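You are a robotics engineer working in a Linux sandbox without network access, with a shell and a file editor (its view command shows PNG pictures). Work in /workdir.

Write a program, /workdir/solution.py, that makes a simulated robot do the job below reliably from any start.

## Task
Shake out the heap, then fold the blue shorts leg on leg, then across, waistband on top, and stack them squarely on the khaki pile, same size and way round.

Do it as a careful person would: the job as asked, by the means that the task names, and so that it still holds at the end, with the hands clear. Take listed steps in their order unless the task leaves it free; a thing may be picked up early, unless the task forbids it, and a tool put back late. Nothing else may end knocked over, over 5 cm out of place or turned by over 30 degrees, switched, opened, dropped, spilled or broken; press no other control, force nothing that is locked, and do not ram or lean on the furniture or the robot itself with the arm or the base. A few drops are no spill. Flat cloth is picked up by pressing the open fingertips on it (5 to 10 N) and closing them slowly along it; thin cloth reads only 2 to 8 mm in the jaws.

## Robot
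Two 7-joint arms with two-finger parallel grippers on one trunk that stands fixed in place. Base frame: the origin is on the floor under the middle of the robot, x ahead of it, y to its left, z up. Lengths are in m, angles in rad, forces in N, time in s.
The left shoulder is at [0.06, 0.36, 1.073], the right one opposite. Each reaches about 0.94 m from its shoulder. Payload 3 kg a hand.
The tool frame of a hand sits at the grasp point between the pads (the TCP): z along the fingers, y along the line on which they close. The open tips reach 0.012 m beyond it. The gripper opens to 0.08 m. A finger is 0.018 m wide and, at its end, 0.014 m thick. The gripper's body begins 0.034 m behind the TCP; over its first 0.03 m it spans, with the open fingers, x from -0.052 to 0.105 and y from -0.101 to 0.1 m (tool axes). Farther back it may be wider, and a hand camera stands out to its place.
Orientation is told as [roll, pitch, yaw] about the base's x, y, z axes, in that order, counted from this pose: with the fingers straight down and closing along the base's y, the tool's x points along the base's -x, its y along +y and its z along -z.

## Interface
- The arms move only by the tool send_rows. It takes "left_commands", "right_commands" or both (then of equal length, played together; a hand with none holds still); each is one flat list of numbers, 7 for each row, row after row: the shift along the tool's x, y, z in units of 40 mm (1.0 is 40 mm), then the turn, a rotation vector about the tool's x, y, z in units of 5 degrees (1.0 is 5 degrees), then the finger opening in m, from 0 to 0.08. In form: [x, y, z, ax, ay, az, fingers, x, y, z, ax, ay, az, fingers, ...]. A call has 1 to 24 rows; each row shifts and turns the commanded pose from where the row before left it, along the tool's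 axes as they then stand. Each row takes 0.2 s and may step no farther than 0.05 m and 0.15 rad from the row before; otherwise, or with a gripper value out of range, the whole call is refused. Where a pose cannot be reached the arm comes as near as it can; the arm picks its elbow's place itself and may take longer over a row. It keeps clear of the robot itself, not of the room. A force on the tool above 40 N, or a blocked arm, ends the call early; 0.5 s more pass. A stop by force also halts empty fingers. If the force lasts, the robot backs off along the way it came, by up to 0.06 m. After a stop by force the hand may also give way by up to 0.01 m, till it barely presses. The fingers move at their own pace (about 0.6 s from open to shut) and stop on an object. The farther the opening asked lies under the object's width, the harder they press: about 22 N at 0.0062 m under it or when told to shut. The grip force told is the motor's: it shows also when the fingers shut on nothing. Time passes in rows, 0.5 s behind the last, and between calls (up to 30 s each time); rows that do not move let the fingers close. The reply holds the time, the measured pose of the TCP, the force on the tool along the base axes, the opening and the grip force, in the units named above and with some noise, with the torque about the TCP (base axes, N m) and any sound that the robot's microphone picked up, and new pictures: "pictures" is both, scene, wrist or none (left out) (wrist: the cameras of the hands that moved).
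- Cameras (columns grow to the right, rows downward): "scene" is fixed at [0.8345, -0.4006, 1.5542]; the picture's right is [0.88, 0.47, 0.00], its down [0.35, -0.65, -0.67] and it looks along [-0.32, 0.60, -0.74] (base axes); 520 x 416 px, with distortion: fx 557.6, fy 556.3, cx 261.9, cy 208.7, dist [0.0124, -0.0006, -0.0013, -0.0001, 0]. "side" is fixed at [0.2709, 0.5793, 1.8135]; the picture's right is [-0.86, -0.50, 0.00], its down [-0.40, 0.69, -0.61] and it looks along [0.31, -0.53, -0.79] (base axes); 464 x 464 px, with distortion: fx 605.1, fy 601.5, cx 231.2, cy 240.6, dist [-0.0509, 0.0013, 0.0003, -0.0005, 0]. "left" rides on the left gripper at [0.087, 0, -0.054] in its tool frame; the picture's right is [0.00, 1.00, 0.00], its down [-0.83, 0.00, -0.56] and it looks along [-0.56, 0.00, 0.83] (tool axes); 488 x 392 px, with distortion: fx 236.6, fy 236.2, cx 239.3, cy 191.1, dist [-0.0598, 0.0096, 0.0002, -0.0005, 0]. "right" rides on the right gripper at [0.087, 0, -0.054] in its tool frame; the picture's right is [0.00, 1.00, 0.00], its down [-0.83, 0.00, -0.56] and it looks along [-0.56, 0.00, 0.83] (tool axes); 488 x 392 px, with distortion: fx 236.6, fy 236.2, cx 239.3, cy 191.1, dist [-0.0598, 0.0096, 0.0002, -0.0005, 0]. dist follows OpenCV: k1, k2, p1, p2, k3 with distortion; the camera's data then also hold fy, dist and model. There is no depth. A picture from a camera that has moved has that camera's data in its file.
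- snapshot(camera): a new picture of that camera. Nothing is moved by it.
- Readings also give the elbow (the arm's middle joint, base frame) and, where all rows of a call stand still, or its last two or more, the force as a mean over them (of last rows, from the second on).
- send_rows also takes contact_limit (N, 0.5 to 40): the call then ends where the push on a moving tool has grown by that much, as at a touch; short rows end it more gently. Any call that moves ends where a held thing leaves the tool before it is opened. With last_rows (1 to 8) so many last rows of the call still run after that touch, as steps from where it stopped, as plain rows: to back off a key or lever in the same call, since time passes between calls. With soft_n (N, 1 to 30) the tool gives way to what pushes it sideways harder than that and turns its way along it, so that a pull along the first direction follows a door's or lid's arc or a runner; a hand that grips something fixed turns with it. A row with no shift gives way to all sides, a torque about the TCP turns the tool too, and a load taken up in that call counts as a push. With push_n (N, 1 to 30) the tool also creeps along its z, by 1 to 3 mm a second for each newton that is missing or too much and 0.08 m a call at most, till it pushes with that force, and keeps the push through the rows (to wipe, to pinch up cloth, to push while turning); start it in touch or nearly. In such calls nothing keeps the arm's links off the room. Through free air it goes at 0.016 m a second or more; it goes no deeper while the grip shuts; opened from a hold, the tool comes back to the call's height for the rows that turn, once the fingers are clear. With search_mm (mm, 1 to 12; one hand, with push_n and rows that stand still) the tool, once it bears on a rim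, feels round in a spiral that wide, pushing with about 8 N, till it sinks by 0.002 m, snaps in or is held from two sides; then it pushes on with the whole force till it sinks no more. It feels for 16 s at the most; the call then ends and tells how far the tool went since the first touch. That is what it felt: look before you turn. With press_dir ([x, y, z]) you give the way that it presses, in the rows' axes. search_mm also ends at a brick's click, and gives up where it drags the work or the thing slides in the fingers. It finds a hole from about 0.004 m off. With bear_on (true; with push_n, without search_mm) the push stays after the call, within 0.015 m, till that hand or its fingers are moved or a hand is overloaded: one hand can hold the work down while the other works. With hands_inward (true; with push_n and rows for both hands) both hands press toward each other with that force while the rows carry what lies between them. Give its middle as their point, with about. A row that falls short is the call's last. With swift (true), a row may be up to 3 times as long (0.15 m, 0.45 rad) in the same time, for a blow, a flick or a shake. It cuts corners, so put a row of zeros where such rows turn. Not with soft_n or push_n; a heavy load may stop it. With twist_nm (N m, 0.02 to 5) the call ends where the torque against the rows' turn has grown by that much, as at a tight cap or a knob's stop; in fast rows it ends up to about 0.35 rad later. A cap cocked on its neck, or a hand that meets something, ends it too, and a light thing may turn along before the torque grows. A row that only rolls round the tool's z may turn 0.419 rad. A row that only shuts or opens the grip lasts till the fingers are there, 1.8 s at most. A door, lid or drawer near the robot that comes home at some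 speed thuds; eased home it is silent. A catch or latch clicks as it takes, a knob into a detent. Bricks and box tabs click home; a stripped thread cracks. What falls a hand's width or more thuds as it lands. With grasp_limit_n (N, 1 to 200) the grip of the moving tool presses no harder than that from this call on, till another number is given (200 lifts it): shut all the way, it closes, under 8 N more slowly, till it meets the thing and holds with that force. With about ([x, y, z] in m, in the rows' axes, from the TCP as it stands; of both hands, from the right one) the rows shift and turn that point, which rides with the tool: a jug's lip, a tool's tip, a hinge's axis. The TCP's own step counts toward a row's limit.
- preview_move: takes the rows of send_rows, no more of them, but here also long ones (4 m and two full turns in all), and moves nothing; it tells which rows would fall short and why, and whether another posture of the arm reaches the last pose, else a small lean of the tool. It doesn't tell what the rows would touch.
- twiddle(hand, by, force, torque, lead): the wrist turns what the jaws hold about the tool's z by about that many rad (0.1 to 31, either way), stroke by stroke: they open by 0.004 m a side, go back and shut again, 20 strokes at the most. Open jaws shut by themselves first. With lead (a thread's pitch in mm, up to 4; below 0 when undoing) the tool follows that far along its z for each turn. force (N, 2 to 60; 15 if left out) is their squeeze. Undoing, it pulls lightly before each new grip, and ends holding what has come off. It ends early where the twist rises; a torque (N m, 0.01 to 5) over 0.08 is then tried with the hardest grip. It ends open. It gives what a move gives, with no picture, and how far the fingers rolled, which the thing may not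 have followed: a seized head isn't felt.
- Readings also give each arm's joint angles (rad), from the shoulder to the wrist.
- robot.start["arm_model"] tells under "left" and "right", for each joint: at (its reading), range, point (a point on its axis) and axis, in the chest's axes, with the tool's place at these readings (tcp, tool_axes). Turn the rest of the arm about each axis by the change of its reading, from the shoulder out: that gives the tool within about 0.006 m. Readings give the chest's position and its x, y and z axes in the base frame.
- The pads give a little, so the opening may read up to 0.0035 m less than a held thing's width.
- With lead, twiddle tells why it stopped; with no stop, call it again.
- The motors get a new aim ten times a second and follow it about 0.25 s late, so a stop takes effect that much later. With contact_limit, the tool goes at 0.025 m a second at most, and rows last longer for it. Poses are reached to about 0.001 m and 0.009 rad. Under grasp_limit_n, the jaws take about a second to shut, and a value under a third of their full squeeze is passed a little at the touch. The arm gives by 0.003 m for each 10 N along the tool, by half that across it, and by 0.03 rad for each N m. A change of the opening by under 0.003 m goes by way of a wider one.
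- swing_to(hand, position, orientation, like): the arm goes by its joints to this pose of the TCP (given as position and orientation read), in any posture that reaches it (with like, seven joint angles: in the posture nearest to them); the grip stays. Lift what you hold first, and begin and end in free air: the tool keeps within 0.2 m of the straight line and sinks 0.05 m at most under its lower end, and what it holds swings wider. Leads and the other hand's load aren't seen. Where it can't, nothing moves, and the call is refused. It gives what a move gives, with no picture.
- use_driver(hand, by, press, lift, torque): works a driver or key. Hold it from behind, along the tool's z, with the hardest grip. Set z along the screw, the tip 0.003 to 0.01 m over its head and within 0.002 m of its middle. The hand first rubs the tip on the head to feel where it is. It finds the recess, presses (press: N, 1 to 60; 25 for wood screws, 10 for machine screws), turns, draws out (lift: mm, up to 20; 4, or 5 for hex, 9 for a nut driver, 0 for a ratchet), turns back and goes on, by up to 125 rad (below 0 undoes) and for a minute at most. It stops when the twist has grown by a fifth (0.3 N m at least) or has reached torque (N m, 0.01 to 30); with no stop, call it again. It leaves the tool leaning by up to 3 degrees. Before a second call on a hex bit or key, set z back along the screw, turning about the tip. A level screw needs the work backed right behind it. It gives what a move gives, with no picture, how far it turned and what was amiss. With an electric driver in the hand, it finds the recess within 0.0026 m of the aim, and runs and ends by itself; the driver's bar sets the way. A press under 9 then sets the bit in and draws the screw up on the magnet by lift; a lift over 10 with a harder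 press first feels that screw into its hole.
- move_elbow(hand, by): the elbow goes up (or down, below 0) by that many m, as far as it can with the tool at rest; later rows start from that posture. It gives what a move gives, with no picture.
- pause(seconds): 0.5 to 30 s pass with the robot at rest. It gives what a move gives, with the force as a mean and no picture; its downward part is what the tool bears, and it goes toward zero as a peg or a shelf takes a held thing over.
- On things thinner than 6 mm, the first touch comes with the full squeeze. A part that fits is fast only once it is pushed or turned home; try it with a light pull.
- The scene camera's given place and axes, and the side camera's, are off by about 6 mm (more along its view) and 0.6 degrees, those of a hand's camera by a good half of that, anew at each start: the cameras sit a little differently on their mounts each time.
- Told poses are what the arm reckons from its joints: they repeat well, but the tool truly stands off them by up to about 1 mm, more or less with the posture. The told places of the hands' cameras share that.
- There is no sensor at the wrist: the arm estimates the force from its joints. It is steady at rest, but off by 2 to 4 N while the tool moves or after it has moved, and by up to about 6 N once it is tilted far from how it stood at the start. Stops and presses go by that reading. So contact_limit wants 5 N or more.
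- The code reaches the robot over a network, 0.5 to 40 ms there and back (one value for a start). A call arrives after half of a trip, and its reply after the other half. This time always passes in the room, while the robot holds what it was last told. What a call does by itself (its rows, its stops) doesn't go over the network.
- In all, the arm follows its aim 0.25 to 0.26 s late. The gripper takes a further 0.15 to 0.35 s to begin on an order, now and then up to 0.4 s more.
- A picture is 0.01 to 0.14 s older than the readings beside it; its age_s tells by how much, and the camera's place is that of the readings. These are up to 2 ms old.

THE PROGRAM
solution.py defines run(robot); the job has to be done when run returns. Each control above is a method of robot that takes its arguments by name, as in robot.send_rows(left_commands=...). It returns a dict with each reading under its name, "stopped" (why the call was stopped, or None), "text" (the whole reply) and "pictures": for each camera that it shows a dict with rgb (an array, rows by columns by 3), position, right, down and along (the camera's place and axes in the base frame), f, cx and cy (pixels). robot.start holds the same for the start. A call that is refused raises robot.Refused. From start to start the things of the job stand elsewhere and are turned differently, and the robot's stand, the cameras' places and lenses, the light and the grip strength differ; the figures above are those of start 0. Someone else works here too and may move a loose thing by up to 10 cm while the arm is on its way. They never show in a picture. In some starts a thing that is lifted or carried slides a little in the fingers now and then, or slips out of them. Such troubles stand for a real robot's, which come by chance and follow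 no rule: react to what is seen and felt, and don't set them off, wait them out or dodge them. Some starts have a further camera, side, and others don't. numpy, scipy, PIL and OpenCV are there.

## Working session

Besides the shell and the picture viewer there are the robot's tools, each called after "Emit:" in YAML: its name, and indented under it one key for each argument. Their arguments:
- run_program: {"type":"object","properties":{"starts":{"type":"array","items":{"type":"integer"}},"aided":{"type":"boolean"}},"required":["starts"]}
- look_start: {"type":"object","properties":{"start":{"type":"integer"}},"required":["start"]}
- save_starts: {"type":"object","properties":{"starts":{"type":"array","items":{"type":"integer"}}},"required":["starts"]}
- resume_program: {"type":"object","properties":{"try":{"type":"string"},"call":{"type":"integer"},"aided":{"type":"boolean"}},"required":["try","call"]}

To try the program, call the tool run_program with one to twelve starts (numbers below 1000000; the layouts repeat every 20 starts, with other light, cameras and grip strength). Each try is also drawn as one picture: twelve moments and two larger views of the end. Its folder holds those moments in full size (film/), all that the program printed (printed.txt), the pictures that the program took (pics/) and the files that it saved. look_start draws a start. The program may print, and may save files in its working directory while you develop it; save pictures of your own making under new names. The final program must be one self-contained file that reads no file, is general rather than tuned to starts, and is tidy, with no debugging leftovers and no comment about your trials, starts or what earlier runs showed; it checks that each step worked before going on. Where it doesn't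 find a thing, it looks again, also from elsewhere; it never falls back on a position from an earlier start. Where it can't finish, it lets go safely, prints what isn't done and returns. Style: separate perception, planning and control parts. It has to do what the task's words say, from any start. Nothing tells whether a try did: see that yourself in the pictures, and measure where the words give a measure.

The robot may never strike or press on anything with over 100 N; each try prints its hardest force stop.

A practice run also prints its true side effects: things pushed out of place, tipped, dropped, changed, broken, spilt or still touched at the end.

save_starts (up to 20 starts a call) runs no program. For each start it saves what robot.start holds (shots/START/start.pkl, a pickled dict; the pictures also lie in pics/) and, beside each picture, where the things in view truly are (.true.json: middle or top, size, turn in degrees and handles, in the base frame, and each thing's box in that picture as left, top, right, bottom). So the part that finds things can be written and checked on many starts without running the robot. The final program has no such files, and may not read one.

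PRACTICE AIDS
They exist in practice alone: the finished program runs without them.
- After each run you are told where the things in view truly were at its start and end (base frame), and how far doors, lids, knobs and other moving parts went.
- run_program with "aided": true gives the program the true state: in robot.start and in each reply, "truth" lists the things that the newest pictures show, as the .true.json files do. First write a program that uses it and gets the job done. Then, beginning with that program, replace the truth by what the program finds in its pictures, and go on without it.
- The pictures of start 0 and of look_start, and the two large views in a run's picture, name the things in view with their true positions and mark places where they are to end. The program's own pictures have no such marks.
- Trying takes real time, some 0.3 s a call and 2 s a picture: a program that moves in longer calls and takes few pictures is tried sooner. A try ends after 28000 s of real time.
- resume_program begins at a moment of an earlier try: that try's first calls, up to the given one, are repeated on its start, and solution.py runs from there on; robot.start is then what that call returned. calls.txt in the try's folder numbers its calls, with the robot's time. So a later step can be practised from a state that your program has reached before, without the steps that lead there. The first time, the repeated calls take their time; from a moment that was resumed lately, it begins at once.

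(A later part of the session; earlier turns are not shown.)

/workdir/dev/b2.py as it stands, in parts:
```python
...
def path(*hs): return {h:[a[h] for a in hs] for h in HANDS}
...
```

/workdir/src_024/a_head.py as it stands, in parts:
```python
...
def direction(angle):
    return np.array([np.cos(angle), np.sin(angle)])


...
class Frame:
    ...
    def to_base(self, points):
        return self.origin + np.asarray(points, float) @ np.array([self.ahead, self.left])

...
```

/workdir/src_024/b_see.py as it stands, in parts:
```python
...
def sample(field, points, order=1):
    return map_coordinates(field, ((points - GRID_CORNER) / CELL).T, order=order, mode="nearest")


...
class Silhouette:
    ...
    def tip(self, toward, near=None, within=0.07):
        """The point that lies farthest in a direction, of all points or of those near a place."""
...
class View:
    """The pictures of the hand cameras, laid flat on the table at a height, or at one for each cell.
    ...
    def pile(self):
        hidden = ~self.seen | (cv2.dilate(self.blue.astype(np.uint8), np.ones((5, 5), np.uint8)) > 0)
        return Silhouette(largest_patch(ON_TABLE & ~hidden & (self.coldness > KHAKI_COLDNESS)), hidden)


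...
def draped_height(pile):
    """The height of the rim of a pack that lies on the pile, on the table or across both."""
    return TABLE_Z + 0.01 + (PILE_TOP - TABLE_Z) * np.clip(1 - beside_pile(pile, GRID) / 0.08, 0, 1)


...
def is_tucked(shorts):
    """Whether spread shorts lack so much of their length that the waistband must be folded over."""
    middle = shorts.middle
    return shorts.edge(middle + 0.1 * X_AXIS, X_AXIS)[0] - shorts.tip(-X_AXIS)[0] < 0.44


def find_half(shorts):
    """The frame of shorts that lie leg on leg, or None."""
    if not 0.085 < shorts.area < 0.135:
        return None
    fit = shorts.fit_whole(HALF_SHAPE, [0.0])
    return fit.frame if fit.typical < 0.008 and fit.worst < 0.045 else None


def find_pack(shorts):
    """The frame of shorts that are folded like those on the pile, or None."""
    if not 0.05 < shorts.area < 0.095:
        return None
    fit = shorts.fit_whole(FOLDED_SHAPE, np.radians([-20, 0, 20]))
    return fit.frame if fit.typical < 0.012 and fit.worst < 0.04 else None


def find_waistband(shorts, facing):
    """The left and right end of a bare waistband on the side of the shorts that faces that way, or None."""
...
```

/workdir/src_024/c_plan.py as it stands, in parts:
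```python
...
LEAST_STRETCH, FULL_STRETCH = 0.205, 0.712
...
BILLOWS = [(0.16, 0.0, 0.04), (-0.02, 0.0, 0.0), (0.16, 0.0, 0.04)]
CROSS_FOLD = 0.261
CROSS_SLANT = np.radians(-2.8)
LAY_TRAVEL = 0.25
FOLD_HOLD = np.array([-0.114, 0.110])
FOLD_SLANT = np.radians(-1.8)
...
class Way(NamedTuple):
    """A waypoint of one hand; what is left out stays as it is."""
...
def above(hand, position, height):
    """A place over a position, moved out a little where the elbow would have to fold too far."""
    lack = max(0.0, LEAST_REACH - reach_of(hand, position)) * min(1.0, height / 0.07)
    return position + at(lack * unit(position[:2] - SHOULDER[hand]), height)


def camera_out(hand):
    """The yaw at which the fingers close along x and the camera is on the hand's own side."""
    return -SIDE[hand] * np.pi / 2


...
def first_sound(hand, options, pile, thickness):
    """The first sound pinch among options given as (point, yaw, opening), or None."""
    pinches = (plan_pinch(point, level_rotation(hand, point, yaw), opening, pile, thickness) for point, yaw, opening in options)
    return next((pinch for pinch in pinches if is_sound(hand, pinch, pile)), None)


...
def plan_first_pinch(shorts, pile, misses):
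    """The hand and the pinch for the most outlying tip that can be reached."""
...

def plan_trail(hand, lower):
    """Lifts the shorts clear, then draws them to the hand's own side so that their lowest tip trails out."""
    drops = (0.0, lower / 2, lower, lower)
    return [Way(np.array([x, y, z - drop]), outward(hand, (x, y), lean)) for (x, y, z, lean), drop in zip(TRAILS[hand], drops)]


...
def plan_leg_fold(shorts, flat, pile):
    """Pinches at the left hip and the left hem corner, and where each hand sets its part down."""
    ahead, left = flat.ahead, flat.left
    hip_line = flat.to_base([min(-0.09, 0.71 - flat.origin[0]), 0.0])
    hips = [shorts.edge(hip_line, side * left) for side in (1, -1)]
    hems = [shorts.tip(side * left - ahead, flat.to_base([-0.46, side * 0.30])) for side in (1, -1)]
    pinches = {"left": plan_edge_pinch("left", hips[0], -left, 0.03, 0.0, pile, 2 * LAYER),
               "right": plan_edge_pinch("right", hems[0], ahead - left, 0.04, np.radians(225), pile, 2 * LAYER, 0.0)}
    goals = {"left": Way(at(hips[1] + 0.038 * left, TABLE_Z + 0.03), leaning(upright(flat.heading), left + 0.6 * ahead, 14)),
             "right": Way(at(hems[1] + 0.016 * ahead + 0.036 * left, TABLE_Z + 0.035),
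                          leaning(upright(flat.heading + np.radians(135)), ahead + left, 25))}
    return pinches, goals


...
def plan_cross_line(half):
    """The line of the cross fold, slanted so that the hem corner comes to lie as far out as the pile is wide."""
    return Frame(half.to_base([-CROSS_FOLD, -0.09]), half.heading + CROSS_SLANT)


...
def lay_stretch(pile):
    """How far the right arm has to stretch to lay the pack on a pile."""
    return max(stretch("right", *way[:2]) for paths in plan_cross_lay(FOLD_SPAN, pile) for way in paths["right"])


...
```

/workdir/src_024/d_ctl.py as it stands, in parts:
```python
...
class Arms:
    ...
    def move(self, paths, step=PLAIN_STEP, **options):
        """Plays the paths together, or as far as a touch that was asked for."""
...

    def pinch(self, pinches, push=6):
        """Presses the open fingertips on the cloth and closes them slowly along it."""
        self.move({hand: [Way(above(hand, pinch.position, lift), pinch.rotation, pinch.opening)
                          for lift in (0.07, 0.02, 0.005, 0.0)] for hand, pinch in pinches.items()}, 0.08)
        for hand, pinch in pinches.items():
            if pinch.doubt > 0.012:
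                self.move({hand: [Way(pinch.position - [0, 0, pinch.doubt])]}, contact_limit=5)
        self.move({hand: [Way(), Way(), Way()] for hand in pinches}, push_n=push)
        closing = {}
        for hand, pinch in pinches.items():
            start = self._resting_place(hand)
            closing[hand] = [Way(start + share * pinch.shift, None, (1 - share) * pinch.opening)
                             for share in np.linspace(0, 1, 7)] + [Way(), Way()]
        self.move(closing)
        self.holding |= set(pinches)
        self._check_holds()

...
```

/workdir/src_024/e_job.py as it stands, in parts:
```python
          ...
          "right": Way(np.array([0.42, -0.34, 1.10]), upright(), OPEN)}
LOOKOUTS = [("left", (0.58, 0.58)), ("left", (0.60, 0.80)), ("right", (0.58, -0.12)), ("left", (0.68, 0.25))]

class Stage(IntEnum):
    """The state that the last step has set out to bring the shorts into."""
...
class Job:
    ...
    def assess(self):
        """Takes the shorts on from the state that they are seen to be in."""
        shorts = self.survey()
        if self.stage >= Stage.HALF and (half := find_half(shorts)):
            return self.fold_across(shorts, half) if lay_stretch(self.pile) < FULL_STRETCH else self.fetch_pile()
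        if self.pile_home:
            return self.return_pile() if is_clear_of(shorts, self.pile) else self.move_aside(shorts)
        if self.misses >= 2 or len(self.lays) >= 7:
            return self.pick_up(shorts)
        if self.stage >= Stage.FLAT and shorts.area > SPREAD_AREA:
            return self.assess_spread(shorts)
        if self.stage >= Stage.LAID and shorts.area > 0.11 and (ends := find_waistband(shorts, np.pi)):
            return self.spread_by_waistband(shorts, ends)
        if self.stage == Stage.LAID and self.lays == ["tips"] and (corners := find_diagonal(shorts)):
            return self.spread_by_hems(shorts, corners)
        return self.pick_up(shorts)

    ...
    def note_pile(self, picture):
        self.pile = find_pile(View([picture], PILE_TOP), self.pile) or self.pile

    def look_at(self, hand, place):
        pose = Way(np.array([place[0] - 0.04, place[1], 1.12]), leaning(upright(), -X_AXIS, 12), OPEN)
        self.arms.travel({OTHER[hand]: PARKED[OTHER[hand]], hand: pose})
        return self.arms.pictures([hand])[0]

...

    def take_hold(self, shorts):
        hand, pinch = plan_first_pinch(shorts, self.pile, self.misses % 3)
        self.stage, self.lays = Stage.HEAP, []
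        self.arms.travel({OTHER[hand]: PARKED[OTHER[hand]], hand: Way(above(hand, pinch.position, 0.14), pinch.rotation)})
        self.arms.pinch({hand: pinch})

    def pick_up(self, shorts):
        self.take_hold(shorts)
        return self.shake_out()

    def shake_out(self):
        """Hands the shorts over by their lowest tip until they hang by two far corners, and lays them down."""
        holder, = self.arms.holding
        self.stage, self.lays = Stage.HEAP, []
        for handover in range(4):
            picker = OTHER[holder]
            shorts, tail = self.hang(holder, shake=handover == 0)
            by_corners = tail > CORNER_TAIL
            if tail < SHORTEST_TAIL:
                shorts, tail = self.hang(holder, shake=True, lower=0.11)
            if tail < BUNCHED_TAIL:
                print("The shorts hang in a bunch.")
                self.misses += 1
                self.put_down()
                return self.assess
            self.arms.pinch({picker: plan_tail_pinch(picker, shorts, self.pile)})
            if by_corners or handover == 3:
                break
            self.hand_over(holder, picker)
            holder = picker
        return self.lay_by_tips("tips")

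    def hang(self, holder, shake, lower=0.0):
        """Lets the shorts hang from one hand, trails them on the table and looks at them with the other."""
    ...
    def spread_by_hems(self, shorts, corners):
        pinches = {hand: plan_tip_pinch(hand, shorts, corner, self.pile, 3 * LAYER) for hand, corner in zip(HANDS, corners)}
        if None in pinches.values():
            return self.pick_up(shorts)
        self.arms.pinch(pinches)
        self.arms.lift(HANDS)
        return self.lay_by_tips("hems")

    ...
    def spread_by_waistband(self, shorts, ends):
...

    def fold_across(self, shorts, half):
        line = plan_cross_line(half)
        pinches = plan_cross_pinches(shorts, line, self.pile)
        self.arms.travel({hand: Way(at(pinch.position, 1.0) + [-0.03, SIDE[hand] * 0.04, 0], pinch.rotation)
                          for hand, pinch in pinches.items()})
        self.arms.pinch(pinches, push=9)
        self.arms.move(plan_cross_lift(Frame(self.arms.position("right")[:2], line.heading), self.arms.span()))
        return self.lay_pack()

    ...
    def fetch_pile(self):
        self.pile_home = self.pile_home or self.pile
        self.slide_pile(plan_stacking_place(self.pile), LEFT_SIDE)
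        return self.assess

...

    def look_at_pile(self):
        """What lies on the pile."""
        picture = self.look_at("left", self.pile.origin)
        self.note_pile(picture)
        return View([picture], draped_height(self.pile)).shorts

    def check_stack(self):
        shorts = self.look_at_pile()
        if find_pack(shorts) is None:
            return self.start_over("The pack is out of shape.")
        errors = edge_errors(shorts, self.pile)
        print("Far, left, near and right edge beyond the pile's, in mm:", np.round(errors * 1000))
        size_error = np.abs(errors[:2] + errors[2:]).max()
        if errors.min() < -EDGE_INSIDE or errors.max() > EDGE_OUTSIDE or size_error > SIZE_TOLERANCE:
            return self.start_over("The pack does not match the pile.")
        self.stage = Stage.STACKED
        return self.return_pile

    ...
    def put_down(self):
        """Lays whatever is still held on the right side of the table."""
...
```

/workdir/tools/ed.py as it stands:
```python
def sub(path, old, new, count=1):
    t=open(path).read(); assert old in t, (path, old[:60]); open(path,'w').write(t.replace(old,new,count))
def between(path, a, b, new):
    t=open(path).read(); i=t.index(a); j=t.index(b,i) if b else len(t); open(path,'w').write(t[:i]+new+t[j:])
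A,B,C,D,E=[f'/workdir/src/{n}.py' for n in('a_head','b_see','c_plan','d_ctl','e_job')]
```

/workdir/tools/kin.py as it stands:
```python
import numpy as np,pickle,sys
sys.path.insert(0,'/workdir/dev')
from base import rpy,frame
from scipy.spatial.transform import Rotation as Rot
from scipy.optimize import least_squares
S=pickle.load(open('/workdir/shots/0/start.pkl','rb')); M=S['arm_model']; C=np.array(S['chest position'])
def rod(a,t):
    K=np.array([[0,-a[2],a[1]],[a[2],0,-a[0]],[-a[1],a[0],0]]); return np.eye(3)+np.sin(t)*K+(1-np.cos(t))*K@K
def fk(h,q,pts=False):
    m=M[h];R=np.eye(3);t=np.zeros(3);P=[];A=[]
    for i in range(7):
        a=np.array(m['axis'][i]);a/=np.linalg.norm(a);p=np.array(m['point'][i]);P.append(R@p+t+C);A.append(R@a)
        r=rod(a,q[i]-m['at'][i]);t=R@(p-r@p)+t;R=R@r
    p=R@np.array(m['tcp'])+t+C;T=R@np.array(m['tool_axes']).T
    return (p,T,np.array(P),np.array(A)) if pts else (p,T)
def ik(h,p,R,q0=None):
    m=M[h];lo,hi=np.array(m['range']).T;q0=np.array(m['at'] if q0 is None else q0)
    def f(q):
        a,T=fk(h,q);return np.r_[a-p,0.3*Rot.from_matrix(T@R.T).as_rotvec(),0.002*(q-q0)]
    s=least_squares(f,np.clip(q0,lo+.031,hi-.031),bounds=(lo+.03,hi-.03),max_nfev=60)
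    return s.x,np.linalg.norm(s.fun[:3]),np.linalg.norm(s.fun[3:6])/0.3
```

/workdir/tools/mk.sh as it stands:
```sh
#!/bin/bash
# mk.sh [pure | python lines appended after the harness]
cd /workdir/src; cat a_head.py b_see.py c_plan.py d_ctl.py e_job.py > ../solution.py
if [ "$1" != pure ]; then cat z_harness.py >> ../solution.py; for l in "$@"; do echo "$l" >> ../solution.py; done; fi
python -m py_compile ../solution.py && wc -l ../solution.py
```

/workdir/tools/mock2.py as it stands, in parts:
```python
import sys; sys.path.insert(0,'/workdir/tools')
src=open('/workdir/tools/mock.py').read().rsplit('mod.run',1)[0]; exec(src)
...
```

```bash
cd /workdir; cat > /tmp/e1.py <<'EOF'
import sys; sys.path.insert(0,'/workdir/tools')
from ed import *
sub(C,"CROSS_FOLD = 0.261","CROSS_FOLD = 0.257")
sub(C,"LAY_TRAVEL = 0.25\n","LAY_TRAVEL = 0.245\n")
sub(C,"hips[1] + 0.038 * left","hips[1] + 0.032 * left")
sub(C,"0.016 * ahead + 0.036 * left","0.016 * ahead + 0.029 * left")
sub(C,'''def plan_trail(hand, lower):''','''def plan_middle_pinch(shorts, pile, misses):
    """The hand and the pinch for a place well inside the cloth, which holds wherever its rim may hang."""
    points = shorts.points[np.argsort(sample(shorts.distance, shorts.points))][400 * misses::50]
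    pinch = first_sound("left", [(point, camera_out("left"), 0.06) for point in points[:100]], pile, 0.02)
    return ("left", pinch) if pinch else plan_first_pinch(shorts, pile, misses)


def plan_trail(hand, lower):''')
sub(D,"def pinch(self, pinches, push=6):","def pinch(self, pinches, firmly=False):")
sub(D,"self.move({hand: [Way(), Way(), Way()] for hand in pinches}, push_n=push)","self.move({hand: [Way()] * (5 if firmly else 3) for hand in pinches}, push_n=9 if firmly else 6)")
sub(E,'''    def take_hold(self, shorts):
        hand, pinch = plan_first_pinch(shorts, self.pile, self.misses % 3)
''','''    def pinch(self, pinches):
        self.arms.pinch(pinches, firmly=self.misses > 0)

    def take_hold(self, hand, pinch):
''')
sub(E,"        self.arms.pinch({hand: pinch})\n","        self.pinch({hand: pinch})\n")
sub(E,'''        self.take_hold(shorts)
        return self.shake_out()''','''        self.take_hold(*plan_first_pinch(shorts, self.pile, self.misses % 3))
        return self.shake_out()''')
sub(E,'''        self.take_hold(shorts)
        self.put_down()''','''        self.take_hold(*plan_middle_pinch(shorts, self.pile, self.misses % 3))
        self.put_down()''')
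sub(E,"self.arms.pinch({picker:","self.pinch({picker:")
sub(E,"        self.arms.pinch(pinches)\n","        self.pinch(pinches)\n",3)
sub(E,"self.arms.pinch(pinches, push=9)","self.arms.pinch(pinches, firmly=True)")
sub(E,'''LOOKOUTS = [''','''OVER_MIDDLE, OVER_FAR_CORNERS = [(0.0, 0.0)], [(0.16, 0.10), (0.16, -0.11)]
LOOKOUTS = [''')
sub(E,'''        if self.stage >= Stage.HALF and (half := find_half(shorts)):
            return self.fold_across(shorts, half) if lay_stretch(self.pile) < FULL_STRETCH else self.fetch_pile()
''','''        if self.stage >= Stage.HALF and (half := find_half(shorts)):
            return self.fold_across(half) if lay_stretch(self.pile) < FULL_STRETCH else self.fetch_pile()
''')
sub(E,'''    def fold_across(self, shorts, half):
        line = plan_cross_line(half)
''','''    def fold_across(self, half):
        """The shorts are measured anew by the camera that measures the pile, so that its error cancels."""
        shorts = View([self.look_at("left", half.to_base([along, -0.13])) for along in (-0.25, -0.13)]).shorts
        half = find_half(shorts) or half
        line = plan_cross_line(half)
''')
between(E,"    def look_at_pile(self):","        if find_pack(shorts) is None:",'''    def look_at_pile(self, places):
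        """What lies on the pile; a rim is seen truly only from straight above."""
        pictures = [self.look_at("left", self.pile.origin + place) for place in places]
        self.note_pile(pictures[0])
        return View(pictures, draped_height(self.pile)).shorts

    def check_stack(self):
        shorts = self.look_at_pile(OVER_MIDDLE + OVER_FAR_CORNERS)
''')
sub(E,"            shorts = self.look_at_pile()\n","            shorts = self.look_at_pile(OVER_MIDDLE)\n")
EOF
python /tmp/e1.py; grep -n "pinch(" src/e_job.py; cat tools/mock2.py | head -80
```

```text
117:    def pinch(self, pinches):
118:        self.arms.pinch(pinches, firmly=self.misses > 0)
123:        self.pinch({hand: pinch})
126:        self.take_hold(*plan_first_pinch(shorts, self.pile, self.misses % 3))
144:            self.pinch({picker: plan_tail_pinch(picker, shorts, self.pile)})
172:        pinches = {hand: plan_tip_pinch(hand, shorts, corner, self.pile, 3 * LAYER) for hand, corner in zip(HANDS, corners)}
175:        self.pinch(pinches)
186:        pinches = {hand: plan_waist_pinch(hand, shorts, end, other_end, self.pile)
191:        self.pinch(pinches)
213:        self.pinch(pinches)
226:        self.arms.pinch(pinches, firmly=True)
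286:        self.take_hold(*plan_middle_pinch(shorts, self.pile, self.misses % 3))
import sys; sys.path.insert(0,'/workdir/tools')
src=open('/workdir/tools/mock.py').read().rsplit('mod.run',1)[0]; exec(src)
s=mod
for o,h in (((0.55,0.6),15),((0.49,0.55),-12),((0.49,0.6),10)):
    print('=====',o,h)
    job=s.Job(Mock()); job.pile=s.Frame(np.array(o),np.radians(h)); job.arms.travel(s.SURVEY)
    job.fetch_pile(); print('PLACE',job.pile.origin.round(3),np.degrees(job.pile.heading).round(),job.pile.to_base([[-.139,-.158],[.139,-.158]]).round(2).tolist())
    job.arms.travel(s.SURVEY)
    sh=s.View(list(P('018_start33/k07_assessHALF').values())).shorts
    job.fold_across(sh,s.find_half(sh))
    seq[:]=[('018_start33/k08_stack','left')]; job.look_at('left',job.pile.origin)
    job.slide_pile(job.pile_home,s.RIGHT_SIDE)
```

```bash
cd /workdir; cat tools/mock.py | tail -45; sed -i "s/job.fold_across(sh,s.find_half(sh))/seq[:]=[('018_start33\/k07_assessHALF','right')]*2; job.fold_across(s.find_half(sh))/; s/seq\[:\]=\[('018_start33\/k08_stack','left')\]; job.look_at('left',job.pile.origin)/seq[:]=[('018_start33\/k08_stack','left')]*3; [job.look_at('left',job.pile.origin+p) for p in s.OVER_MIDDLE+s.OVER_FAR_CORNERS]/" tools/mock2.py; tools/mk.sh pure; python tools/mock2.py | cut -c1-200 | head -60
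```

```text
import sys,os,pickle,glob
os.chdir('/tmp'); sys.path[:0]=['/workdir/dev','/workdir/tools']
import kin, numpy as np
from scipy.spatial.transform import Rotation as Rot
src=''.join(open(f'/workdir/src/{n}.py').read() for n in('a_head','b_see','c_plan','d_ctl','e_job'))
G={'__name__':'sol'}; import types; mod=types.ModuleType('sol'); sys.modules['sol']=mod; exec(compile(src,'sol','exec'),mod.__dict__)
P=lambda f: pickle.load(open(f'/workdir/runs/{f}.pkl','rb'))['pics']
def both(f): return [(f,'left'),(f,'right')]
seq=both('017_start28/k01_shakeout')+[('017_start28/k02_shakeout','left'),('017_start28/k03_shakeout','right')]+both('017_start21/k04_turnover')+[('017_start28/k08_shakeout','right')]+both('017_start28/k04_turnover')+both('005_start0/k05_laid')+both('017_start29/k04_turnover')+both('017_start20/k19_foldlegs')+both('017_start27/k08_foldlegs')+[('016_start10/k01_pack','left'),('012_start10/k01_end','left'),('012_start10/k01_end','left')]
class Refused(Exception): pass
class Mock:
    Refused=Refused
    def __init__(s):
        s.start=pickle.load(open('/workdir/shots/0/start.pkl','rb')); s.p={h:np.array(s.start[h+'_position']) for h in mod.HANDS}; s.R={h:mod.upright() for h in mod.HANDS}; s.g={h:0.08 for h in mod.HANDS}; s.q={h:None for h in mod.HANDS}; s.n=0
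    def rep(s):
        o={'stopped':None,'clock':0}
        for h in mod.HANDS: o[h+'_position']=list(s.p[h]); o[h+'_orientation']=list(Rot.from_matrix(s.R[h]@mod.FINGERS_DOWN).as_euler('xyz')); o[h+'_joint angles']=list(s.q[h]) if s.q[h] is not None else [0]*7; o[h+'_finger_gap']=max(s.g[h],0.005)
        return o
    def send_rows(s,swift=False,**kw):
        s.n+=1; msg=''
        for h in mod.HANDS:
            rows=np.reshape(kw.get(h+'_commands',[]),(-1,7)); assert len(rows)<=24; worst=0
            for r in rows:
                assert np.linalg.norm(r[:3])*0.04<=(0.15 if swift else 0.05) and np.radians(np.linalg.norm(r[3:6])*5)<=(0.45 if swift else 0.15) and 0<=r[6]<=0.08,r
                s.p[h]=s.p[h]+s.R[h]@r[:3]*0.04; s.R[h]=s.R[h]@Rot.from_rotvec(np.radians(r[3:6]*5)).as_matrix(); s.g[h]=r[6]
                s.q[h],e1,e2=kin.ik(h,s.p[h],s.R[h],s.q[h]); worst=max(worst,e1,e2*0.1)
            if len(rows): msg+=f' {h[0]}{len(rows)} {s.p[h].round(3)} g{s.g[h]:.3f}'+(f' !!{worst:.3f} {s.q[h].round(2)}' if worst>0.003 else '')
        print(s.n,msg,[k for k in kw if 'commands' not in k]); return s.rep()
    def swing_to(s,hand,position,orientation,like):
        s.p[hand]=np.array(position); s.R[hand]=Rot.from_euler('xyz',orientation).as_matrix()@mod.FINGERS_DOWN; s.q[hand]=kin.ik(hand,s.p[hand],s.R[hand],like)[0]; print('swing',hand,s.q[hand].round(2)); return s.rep()
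    def snapshot(s,camera):
        f,c=seq.pop(0); print('   snap',camera,f,c); return {'pictures':{camera:P(f)[c]}}
mod.run(Mock())
1212 ../solution.py
===== (0.55, 0.6) 15
1  l5 [0.44 0.33 1.17] g0.080 r5 [ 0.44 -0.02  1.17] g0.080 []
2  l7 [0.5   0.791 0.907] g0.080 r7 [ 0.42 -0.34  1.1 ] g0.080 []
3  l3 [0.5   0.791 0.807] g0.080 []
4  l1 [0.5   0.791 0.767] g0.080 ['contact_limit']
5  l18 [0.591 0.568 0.767] g0.080 []
6  l4 [0.599 0.597 0.887] g0.080 []
PLACE [0.553 0.405] -13.0 [[0.38, 0.28], [0.65, 0.22]]
7  l9 [0.44 0.33 1.17] g0.080 r9 [ 0.44 -0.02  1.17] g0.080 []
8  l5 [0.514 0.007 1.12 ] g0.080 r5 [ 0.42 -0.34  1.1 ] g0.080 []
   snap left 018_start33/k07_assessHALF right
9  l3 [0.634 0.01  1.12 ] g0.080 r3 [ 0.42 -0.34  1.1 ] g0.080 []
   snap left 018_start33/k07_assessHALF right
10  l7 [0.517 0.143 1.   ] g0.080 r7 [ 0.512 -0.139  1.   ] g0.080 []
11  l6 [0.547 0.103 0.768] g0.076 r6 [ 0.542 -0.099  0.768] g0.076 []
12  l5 [0.547 0.103 0.768] g0.076 r5 [ 0.542 -0.099  0.768] g0.076 ['push_n']
13  l9 [0.55  0.103 0.768] g0.000 r9 [ 0.539 -0.099  0.768] g0.000 []
14  l8 [0.569 0.103 1.093] g0.000 r8 [ 0.564 -0.1    1.093] g0.000 []
15  l11 [0.706 0.483 1.085] g0.000 r11 [0.654 0.287 1.085] g0.000 []
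16  l13 [0.467 0.538 0.821] g0.000 r13 [0.415 0.342 0.821] g0.000 []
17  l5 [0.455 0.541 0.929] g0.080 r5 [0.404 0.345 0.929] g0.080 []
18  l9 [0.513 0.405 1.123] g0.080 r9 [ 0.42  -0.341  1.103] g0.080 []
   snap left 018_start33/k08_stack left
19  l3 [0.673 0.505 1.123] g0.080 r3 [ 0.42  -0.341  1.103] g0.080 []
   snap left 018_start33/k08_stack left
20  l5 [0.673 0.295 1.123] g0.080 r5 [ 0.42  -0.341  1.103] g0.080 []
   snap left 018_start33/k08_stack left
21  l9 [0.482 0.226 0.912] g0.080 r9 [ 0.42  -0.341  1.103] g0.080 []
22  l3 [0.482 0.226 0.812] g0.080 []
23  l1 [0.482 0.226 0.772] g0.080 ['contact_limit']
24  l18 [0.566 0.438 0.772] g0.080 []
25  l4 [0.571 0.408 0.892] g0.080 []
===== (0.49, 0.55) -12
1  l5 [0.44 0.33 1.17] g0.080 r5 [ 0.44 -0.02  1.17] g0.080 []
2  l9 [0.532 0.742 0.907] g0.080 r9 [ 0.42 -0.34  1.1 ] g0.080 []
3  l3 [0.532 0.742 0.807] g0.080 []
4  l1 [0.532 0.742 0.767] g0.080 ['contact_limit']
5  l10 [0.509 0.619 0.767] g0.080 []
6  l4 [0.517 0.648 0.887] g0.080 []
PLACE [0.469 0.457] -14.0 [[0.3, 0.34], [0.57, 0.27]]
7  l9 [0.44 0.33 1.17] g0.080 r9 [ 0.44 -0.02  1.17] g0.080 []
8  l5 [0.514 0.007 1.12 ] g0.080 r5 [ 0.42 -0.34  1.1 ] g0.080 []
   snap left 018_start33/k07_assessHALF right
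9  l3 [0.634 0.01  1.12 ] g0.080 r3 [ 0.42 -0.34  1.1 ] g0.080 []
   snap left 018_start33/k07_assessHALF right
10  l7 [0.517 0.143 1.   ] g0.080 r7 [ 0.512 -0.139  1.   ] g0.080 []
11  l6 [0.547 0.103 0.768] g0.076 r6 [ 0.542 -0.099  0.768] g0.076 []
12  l5 [0.547 0.103 0.768] g0.076 r5 [ 0.542 -0.099  0.768] g0.076 ['push_n']
13  l9 [0.55  0.103 0.768] g0.000 r9 [ 0.539 -0.099  0.768] g0.000 []
14  l8 [0.569 0.103 1.093] g0.000 r8 [ 0.564 -0.1    1.093] g0.000 []
15  l12 [0.622 0.533 1.085] g0.000 r12 [0.567 0.338 1.085] g0.000 []
16  l13 [0.385 0.592 0.821] g0.000 r13 [0.33  0.397 0.821] g0.000 []
17  l5 [0.373 0.595 0.929] g0.080 r5 [0.318 0.4   0.929] g0.080 []
18  l9 [0.429 0.458 1.123] g0.080 r9 [ 0.42  -0.341  1.103] g0.080 []
   snap left 018_start33/k08_stack left
19  l3 [0.589 0.558 1.123] g0.080 r3 [ 0.42  -0.341  1.103] g0.080 []
   snap left 018_start33/k08_stack left
20  l5 [0.589 0.348 1.123] g0.080 r5 [ 0.42  -0.341  1.103] g0.080 []
   snap left 018_start33/k08_stack left
21  l9 [0.394 0.28  0.912] g0.080 r9 [ 0.42  -0.341  1.103] g0.080 []
```

```bash
cd /workdir; cat > /tmp/e2.py <<'EOF'
import sys; sys.path.insert(0,'/workdir/tools')
from ed import *
between(E,"        if is_tucked(shorts) and tries < 4:","    # Looking",'''        if tries >= 4:
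            return self.pick_up(shorts)
        if not is_tucked(shorts) and (ends := find_waistband(shorts, 0.0)):
            return self.spread_by_waistband(shorts, ends)
        return self.spread_by_hems(shorts, [shorts.tip(direction(side * np.radians(135))) for side in (1, -1)])

''')
EOF
python /tmp/e2.py; cat > dev/stop2.py <<'EOF'
def _STOP(name, job):
    t = job.arms.reading['clock']
    return t > dict(pick_up=380, shake_out=400, spread_by_hems=450, spread_by_waistband=490, fold_legs=520, fold_across=560).get(name, 1e9)
EOF
tools/mk.sh "$(cat dev/stop2.py)"; rm -rf src_025; cp -r src src_025
```

```text
1271 ../solution.py
```

Emit:
run_program:
  starts: [78,79,80,81,82,83,84,85,86,87,88,89]
  aided: true

```text
start 78: the program ran to its end; ended at 270 s after 110 calls; force stops 0; side effects: none; picture: runs/025_start78/film.png
truly, at the start (base frame, m): blue work shorts middle [0.553, 0.124, 0.781], its own corners (two of the hem, then the upper outer ends) [[0.506, 0.144, 0.752], [0.521, 0.015, 0.751], [0.637, 0.006, 0.755], [0.652, 0.162, 0.752]], the middle of its top edge [0.58, 0.049, 0.752], 19% lying open
truly, at the end (base frame, m): blue work shorts middle [0.534, 0.6, 0.793], its own corners (two of the hem, then the upper outer ends) [[0.607, 0.491, 0.783], [0.642, 0.448, 0.784], [0.683, 0.587, 0.8], [0.682, 0.589, 0.804]], the middle of its top edge [0.652, 0.76, 0.803], 31% lying open; folded khaki shorts middle [0.554, 0.586, 0.774], turned -77.0 degrees; folded khaki shorts middle [0.549, 0.587, 0.758], turned -80.0 degrees
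step pick_up 2
step shake_out 18
step spread_by_hems 81
step spread_by_waistband 124
step fold_legs 165
step fetch_pile 192
step fold_across 205
step check_stack 238
Far, left, near and right edge beyond the pile's, in mm: [-5. -9.  2. -0.]
step return_pile 254
step return_pile 268
Done: the shorts lie folded on the khaki pile.

start 79: the program ran to its end; ended at 249 s after 103 calls; force stops 0; side effects: none; picture: runs/025_start79/film.png
truly, at the start (base frame, m): blue work shorts middle [0.557, 0.116, 0.781], its own corners (two of the hem, then the upper outer ends) [[0.603, 0.096, 0.752], [0.589, 0.225, 0.751], [0.473, 0.234, 0.755], [0.458, 0.078, 0.752]], the middle of its top edge [0.53, 0.191, 0.751], 19% lying open
truly, at the end (base frame, m): blue work shorts middle [0.533, 0.571, 0.792], its own corners (two of the hem, then the upper outer ends) [[0.571, 0.379, 0.791], [0.549, 0.426, 0.783], [0.663, 0.506, 0.815], [0.671, 0.496, 0.8]], the middle of its top edge [0.698, 0.672, 0.787], 31% lying open; folded khaki shorts middle [0.539, 0.545, 0.774], turned -102.0 degrees; folded khaki shorts middle [0.535, 0.55, 0.758], turned -105.0 degrees
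step pick_up 2
step shake_out 13
step spread_by_hems 78
step spread_by_waistband 110
step fold_legs 154
step fetch_pile 179
step fold_across 193
step check_stack 227
Far, left, near and right edge beyond the pile's, in mm: [-4.  0.  0. -6.]
step return_pile 234
step return_pile 247
Done: the shorts lie folded on the khaki pile.

start 80: the program ran to its end; ended at 237 s after 102 calls; force stops 0; side effects: none; picture: runs/025_start80/film.png
truly, at the start (base frame, m): blue work shorts middle [0.557, 0.116, 0.781], its own corners (two of the hem, then the upper outer ends) [[0.603, 0.096, 0.752], [0.589, 0.225, 0.751], [0.473, 0.234, 0.755], [0.458, 0.078, 0.752]], the middle of its top edge [0.53, 0.191, 0.751], 19% lying open
truly, at the end (base frame, m): blue work shorts middle [0.514, 0.607, 0.793], its own corners (two of the hem, then the upper outer ends) [[0.561, 0.422, 0.8], [0.538, 0.461, 0.783], [0.645, 0.545, 0.802], [0.657, 0.543, 0.8]], the middle of its top edge [0.675, 0.723, 0.795], 30% lying open; folded khaki shorts middle [0.527, 0.588, 0.774], turned -98.0 degrees; folded khaki shorts middle [0.521, 0.592, 0.758], turned -101.0 degrees
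step pick_up 2
step shake_out 17
step spread_by_hems 76
step spread_by_waistband 107
step fold_legs 144
step fetch_pile 170
step fold_across 184
step check_stack 214
Far, left, near and right edge beyond the pile's, in mm: [-9. -7.  1. -3.]
step return_pile 222
step return_pile 235
Done: the shorts lie folded on the khaki pile.

start 81: the program ran to its end; ended at 297 s after 120 calls; force stops 0; side effects: none; picture: runs/025_start81/film.png
truly, at the start (base frame, m): blue work shorts middle [0.553, 0.124, 0.781], its own corners (two of the hem, then the upper outer ends) [[0.506, 0.144, 0.752], [0.521, 0.015, 0.751], [0.637, 0.006, 0.755], [0.652, 0.162, 0.752]], the middle of its top edge [0.58, 0.049, 0.752], 19% lying open; folded khaki shorts middle [0.524, 0.546, 0.774], turned -92.0 degrees; folded khaki shorts middle [0.516, 0.548, 0.758], turned -95.0 degrees
truly, at the end (base frame, m): blue work shorts middle [0.5, 0.56, 0.793], its own corners (two of the hem, then the upper outer ends) [[0.537, 0.406, 0.784], [0.554, 0.375, 0.784], [0.651, 0.507, 0.803], [0.644, 0.516, 0.807]], the middle of its top edge [0.66, 0.688, 0.796], 31% lying open; folded khaki shorts middle [0.522, 0.545, 0.774], turned -93.0 degrees; folded khaki shorts middle [0.513, 0.544, 0.758], turned -95.0 degrees
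step pick_up 2
step shake_out 13
step spread_by_hems 120
step spread_by_waistband 164
step fold_legs 207
step fetch_pile 234
step fold_across 246
step check_stack 275
Far, left, near and right edge beyond the pile's, in mm: [ -6. -12.  12.  10.]
step return_pile 282
step return_pile 296
Done: the shorts lie folded on the khaki pile.

start 82: the program ran to its end; ended at 246 s after 101 calls; force stops 0; side effects: none; picture: runs/025_start82/film.png
truly, at the start (base frame, m): blue work shorts middle [0.557, 0.116, 0.781], its own corners (two of the hem, then the upper outer ends) [[0.603, 0.096, 0.752], [0.589, 0.225, 0.751], [0.473, 0.235, 0.755], [0.457, 0.079, 0.752]], the middle of its top edge [0.53, 0.192, 0.751], 19% lying open
truly, at the end (base frame, m): blue work shorts middle [0.492, 0.617, 0.792], its own corners (two of the hem, then the upper outer ends) [[0.575, 0.447, 0.792], [0.54, 0.447, 0.784], [0.638, 0.57, 0.809], [0.647, 0.578, 0.799]], the middle of its top edge [0.633, 0.752, 0.793], 30% lying open; folded khaki shorts middle [0.508, 0.596, 0.774], turned -91.0 degrees; folded khaki shorts middle [0.5, 0.596, 0.758], turned -94.0 degrees
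step pick_up 2
step shake_out 18
step spread_by_hems 82
step spread_by_waistband 120
step fold_legs 155
step fetch_pile 186
step fold_across 200
step check_stack 227
Far, left, near and right edge beyond the pile's, in mm: [-5. -7.  6. -7.]
step return_pile 233
step return_pile 245
Done: the shorts lie folded on the khaki pile.

start 83: the program ran to its end; ended at 250 s after 101 calls; force stops 0; side effects: none; picture: runs/025_start83/film.png
truly, at the start (base frame, m): blue work shorts middle [0.557, 0.116, 0.781], its own corners (two of the hem, then the upper outer ends) [[0.603, 0.096, 0.752], [0.589, 0.225, 0.751], [0.473, 0.235, 0.755], [0.457, 0.079, 0.752]], the middle of its top edge [0.53, 0.192, 0.751], 19% lying open
truly, at the end (base frame, m): blue work shorts middle [0.499, 0.602, 0.792], its own corners (two of the hem, then the upper outer ends) [[0.57, 0.426, 0.781], [0.537, 0.452, 0.783], [0.646, 0.578, 0.813], [0.659, 0.569, 0.803]], the middle of its top edge [0.641, 0.741, 0.789], 32% lying open; folded khaki shorts middle [0.525, 0.591, 0.774], turned -88.0 degrees; folded khaki shorts middle [0.518, 0.586, 0.758], turned -90.0 degrees
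step pick_up 2
step shake_out 13
step spread_by_hems 78
step spread_by_waistband 122
step fold_legs 158
step fetch_pile 188
step fold_across 202
step check_stack 230
Far, left, near and right edge beyond the pile's, in mm: [-10.  -7.  12.   4.]
step return_pile 236
step return_pile 249
Done: the shorts lie folded on the khaki pile.

start 84: the program ran to its end; ended at 438 s after 175 calls; force stops 0; side effects: none; picture: runs/025_start84/film.png
truly, at the start (base frame, m): blue work shorts middle [0.557, 0.116, 0.781], its own corners (two of the hem, then the upper outer ends) [[0.603, 0.096, 0.752], [0.589, 0.225, 0.751], [0.473, 0.234, 0.755], [0.458, 0.078, 0.752]], the middle of its top edge [0.53, 0.191, 0.751], 19% lying open; folded khaki shorts middle [0.508, 0.549, 0.774], turned -88.0 degrees; folded khaki shorts middle [0.5, 0.547, 0.758], turned -90.0 degrees
truly, at the end (base frame, m): blue work shorts middle [0.558, -0.008, 0.784], its own corners (two of the hem, then the upper outer ends) [[0.508, 0.057, 0.762], [0.454, 0.006, 0.759], [0.675, -0.062, 0.752], [0.492, 0.06, 0.777]], the middle of its top edge [0.566, -0.009, 0.825], 15% lying open; folded khaki shorts middle [0.507, 0.538, 0.774], turned -89.0 degrees; folded khaki shorts middle [0.5, 0.53, 0.758], turned -92.0 degrees
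step pick_up 2
step shake_out 17
Setback: the left hand holds no cloth.
step shake_out 37
step spread_by_hems 96
step spread_by_waistband 140
step fold_legs 175
step fetch_pile 206
step fold_across 220
step check_stack 253
Far, left, near and right edge beyond the pile's, in mm: [ -6. -11.   9. -15.]
The pack does not match the pile.
step move_aside 262
step return_pile 289
step pick_up 304
step shake_out 320
Setback: the left hand holds no cloth.
step shake_out 348
Setback: the left hand holds no cloth.
step shake_out 384
Setback: the left hand holds no cloth.
step pick_up 435
Giving up: dev stop.
step return_pile 435
Not done: the shorts do not lie neatly folded on the khaki pile.

start 85: the program ran to its end; ended at 596 s after 254 calls; force stops 0; side effects: none; picture: runs/025_start85/film.png
truly, at the start (base frame, m): blue work shorts middle [0.557, 0.116, 0.781], its own corners (two of the hem, then the upper outer ends) [[0.603, 0.096, 0.752], [0.589, 0.225, 0.751], [0.473, 0.235, 0.755], [0.457, 0.079, 0.752]], the middle of its top edge [0.53, 0.192, 0.751], 19% lying open; folded khaki shorts middle [0.517, 0.543, 0.774], turned -89.0 degrees; folded khaki shorts middle [0.509, 0.54, 0.758], turned -92.0 degrees
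truly, at the end (base frame, m): blue work shorts middle [0.506, 0.574, 0.792], its own corners (two of the hem, then the upper outer ends) [[0.573, 0.398, 0.783], [0.531, 0.436, 0.783], [0.644, 0.532, 0.809], [0.663, 0.529, 0.794]], the middle of its top edge [0.65, 0.706, 0.787], 31% lying open; folded khaki shorts middle [0.524, 0.55, 0.774], turned -93.0 degrees; folded khaki shorts middle [0.514, 0.549, 0.758], turned -95.0 degrees
step pick_up 2
step shake_out 13
step spread_by_hems 72
step spread_by_waistband 98
step fold_legs 139
step fetch_pile 170
step fold_across 183
step check_stack 208
Far, left, near and right edge beyond the pile's, in mm: [-8. -2. 10. 15.]
The pack does not match the pile.
step move_aside 218
step return_pile 244
step pick_up 261
step shake_out 271
step pick_up 343
step shake_out 356
step spread_by_hems 401
step spread_by_waistband 431
step spread_by_waistband 459
step fold_legs 497
step fetch_pile 526
step fold_across 543
step check_stack 574
Far, left, near and right edge beyond the pile's, in mm: [-8. -2.  7. -5.]
step return_pile 581
step return_pile 595
Done: the shorts lie folded on the khaki pile.

start 86: the program ran to its end; ended at 273 s after 107 calls; force stops 1, the hardest at 40 N; side effects: none; picture: runs/025_start86/film.png
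truly, at the start (base frame, m): blue work shorts middle [0.557, 0.116, 0.781], its own corners (two of the hem, then the upper outer ends) [[0.603, 0.096, 0.752], [0.589, 0.225, 0.751], [0.473, 0.234, 0.755], [0.458, 0.078, 0.752]], the middle of its top edge [0.53, 0.191, 0.751], 19% lying open
truly, at the end (base frame, m): blue work shorts middle [0.531, 0.58, 0.792], its own corners (two of the hem, then the upper outer ends) [[0.633, 0.424, 0.78], [0.594, 0.434, 0.786], [0.669, 0.562, 0.807], [0.7, 0.567, 0.797]], the middle of its top edge [0.651, 0.739, 0.799], 32% lying open; folded khaki shorts middle [0.552, 0.567, 0.774], turned -81.0 degrees; folded khaki shorts middle [0.546, 0.566, 0.758], turned -84.0 degrees
step pick_up 2
step shake_out 12
step spread_by_waistband 92
step spread_by_waistband 127
step fold_legs 167
step fetch_pile 200
step fold_across 215
step check_stack 241
Far, left, near and right edge beyond the pile's, in mm: [ 4. -6.  5. -3.]
step return_pile 257
step return_pile 271
Done: the shorts lie folded on the khaki pile.

start 87: the program ran to its end; ended at 347 s after 147 calls; force stops 2, the hardest at 40 N; side effects: none; picture: runs/025_start87/film.png
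truly, at the start (base frame, m): blue work shorts middle [0.557, 0.116, 0.781], its own corners (two of the hem, then the upper outer ends) [[0.603, 0.096, 0.752], [0.589, 0.225, 0.751], [0.473, 0.235, 0.755], [0.457, 0.079, 0.752]], the middle of its top edge [0.53, 0.192, 0.751], 19% lying open
truly, at the end (base frame, m): blue work shorts middle [0.52, 0.566, 0.793], its own corners (two of the hem, then the upper outer ends) [[0.601, 0.406, 0.793], [0.56, 0.431, 0.783], [0.665, 0.518, 0.807], [0.664, 0.52, 0.8]], the middle of its top edge [0.672, 0.69, 0.79], 30% lying open; folded khaki shorts middle [0.538, 0.55, 0.774], turned -88.0 degrees; folded khaki shorts middle [0.53, 0.544, 0.758], turned -91.0 degrees
step pick_up 2
step shake_out 14
step spread_by_hems 80
step pick_up 122
Setback: stopped in row 4 (left hand): the force on the tool passed its limit at 40 N (the readings are from after the stop); the commanded pose is now the measured one.
step pick_up 136
Setback: stopped in row 3 (left hand): the force on the tool passed its limit at 40 N (the readings are from after the stop); the commanded pose is now the measured one.
step pick_up 150
step shake_out 162
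step spread_by_waistband 213
step fold_legs 247
step fetch_pile 273
step fold_across 288
step check_stack 318
Far, left, near and right edge beyond the pile's, in mm: [ -6. -14.   6.  -7.]
step return_pile 331
step return_pile 345
Done: the shorts lie folded on the khaki pile.

start 88: the program ran to its end; ended at 379 s after 149 calls; force stops 0; side effects: none; picture: runs/025_start88/film.png
truly, at the start (base frame, m): blue work shorts middle [0.557, 0.116, 0.781], its own corners (two of the hem, then the upper outer ends) [[0.603, 0.096, 0.752], [0.589, 0.225, 0.751], [0.473, 0.235, 0.755], [0.457, 0.079, 0.752]], the middle of its top edge [0.53, 0.192, 0.751], 19% lying open
truly, at the end (base frame, m): blue work shorts middle [0.48, 0.583, 0.794], its own corners (two of the hem, then the upper outer ends) [[0.555, 0.408, 0.788], [0.499, 0.461, 0.784], [0.634, 0.543, 0.812], [0.626, 0.53, 0.807]], the middle of its top edge [0.632, 0.712, 0.783], 31% lying open; folded khaki shorts middle [0.494, 0.56, 0.774], turned -91.0 degrees; folded khaki shorts middle [0.486, 0.557, 0.758], turned -93.0 degrees
step pick_up 2
step shake_out 12
step spread_by_hems 83
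step spread_by_waistband 115
step pick_up 163
step shake_out 175
step spread_by_hems 216
step spread_by_waistband 247
step fold_legs 281
step fetch_pile 311
step fold_across 328
step check_stack 358
Far, left, near and right edge beyond the pile's, in mm: [ 3. -7.  4. -4.]
step return_pile 364
step return_pile 377
Done: the shorts lie folded on the khaki pile.

start 89: the program ran to its end; ended at 260 s after 109 calls; force stops 1, the hardest at 40 N; side effects: none; picture: runs/025_start89/film.png
truly, at the start (base frame, m): blue work shorts middle [0.557, 0.116, 0.781], its own corners (two of the hem, then the upper outer ends) [[0.603, 0.096, 0.752], [0.589, 0.225, 0.751], [0.473, 0.235, 0.755], [0.457, 0.079, 0.752]], the middle of its top edge [0.53, 0.192, 0.751], 19% lying open
truly, at the end (base frame, m): blue work shorts middle [0.496, 0.571, 0.792], its own corners (two of the hem, then the upper outer ends) [[0.542, 0.388, 0.795], [0.515, 0.421, 0.783], [0.638, 0.507, 0.797], [0.64, 0.497, 0.796]], the middle of its top edge [0.665, 0.672, 0.788], 31% lying open; folded khaki shorts middle [0.511, 0.552, 0.774], turned -97.0 degrees; folded khaki shorts middle [0.504, 0.557, 0.758], turned -100.0 degrees
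step pick_up 2
step shake_out 14
step spread_by_hems 76
Setback: stopped in row 6 (left hand): the force on the tool passed its limit at 40 N (the readings are from after the stop); the commanded pose is now the measured one.
step spread_by_hems 94
step spread_by_waistband 127
step fold_legs 170
step fetch_pile 196
step fold_across 210
step check_stack 238
Far, left, near and right edge beyond the pile's, in mm: [-6. -7.  9. -7.]
step return_pile 245
step return_pile 258
Done: the shorts lie folded on the khaki pile.
```

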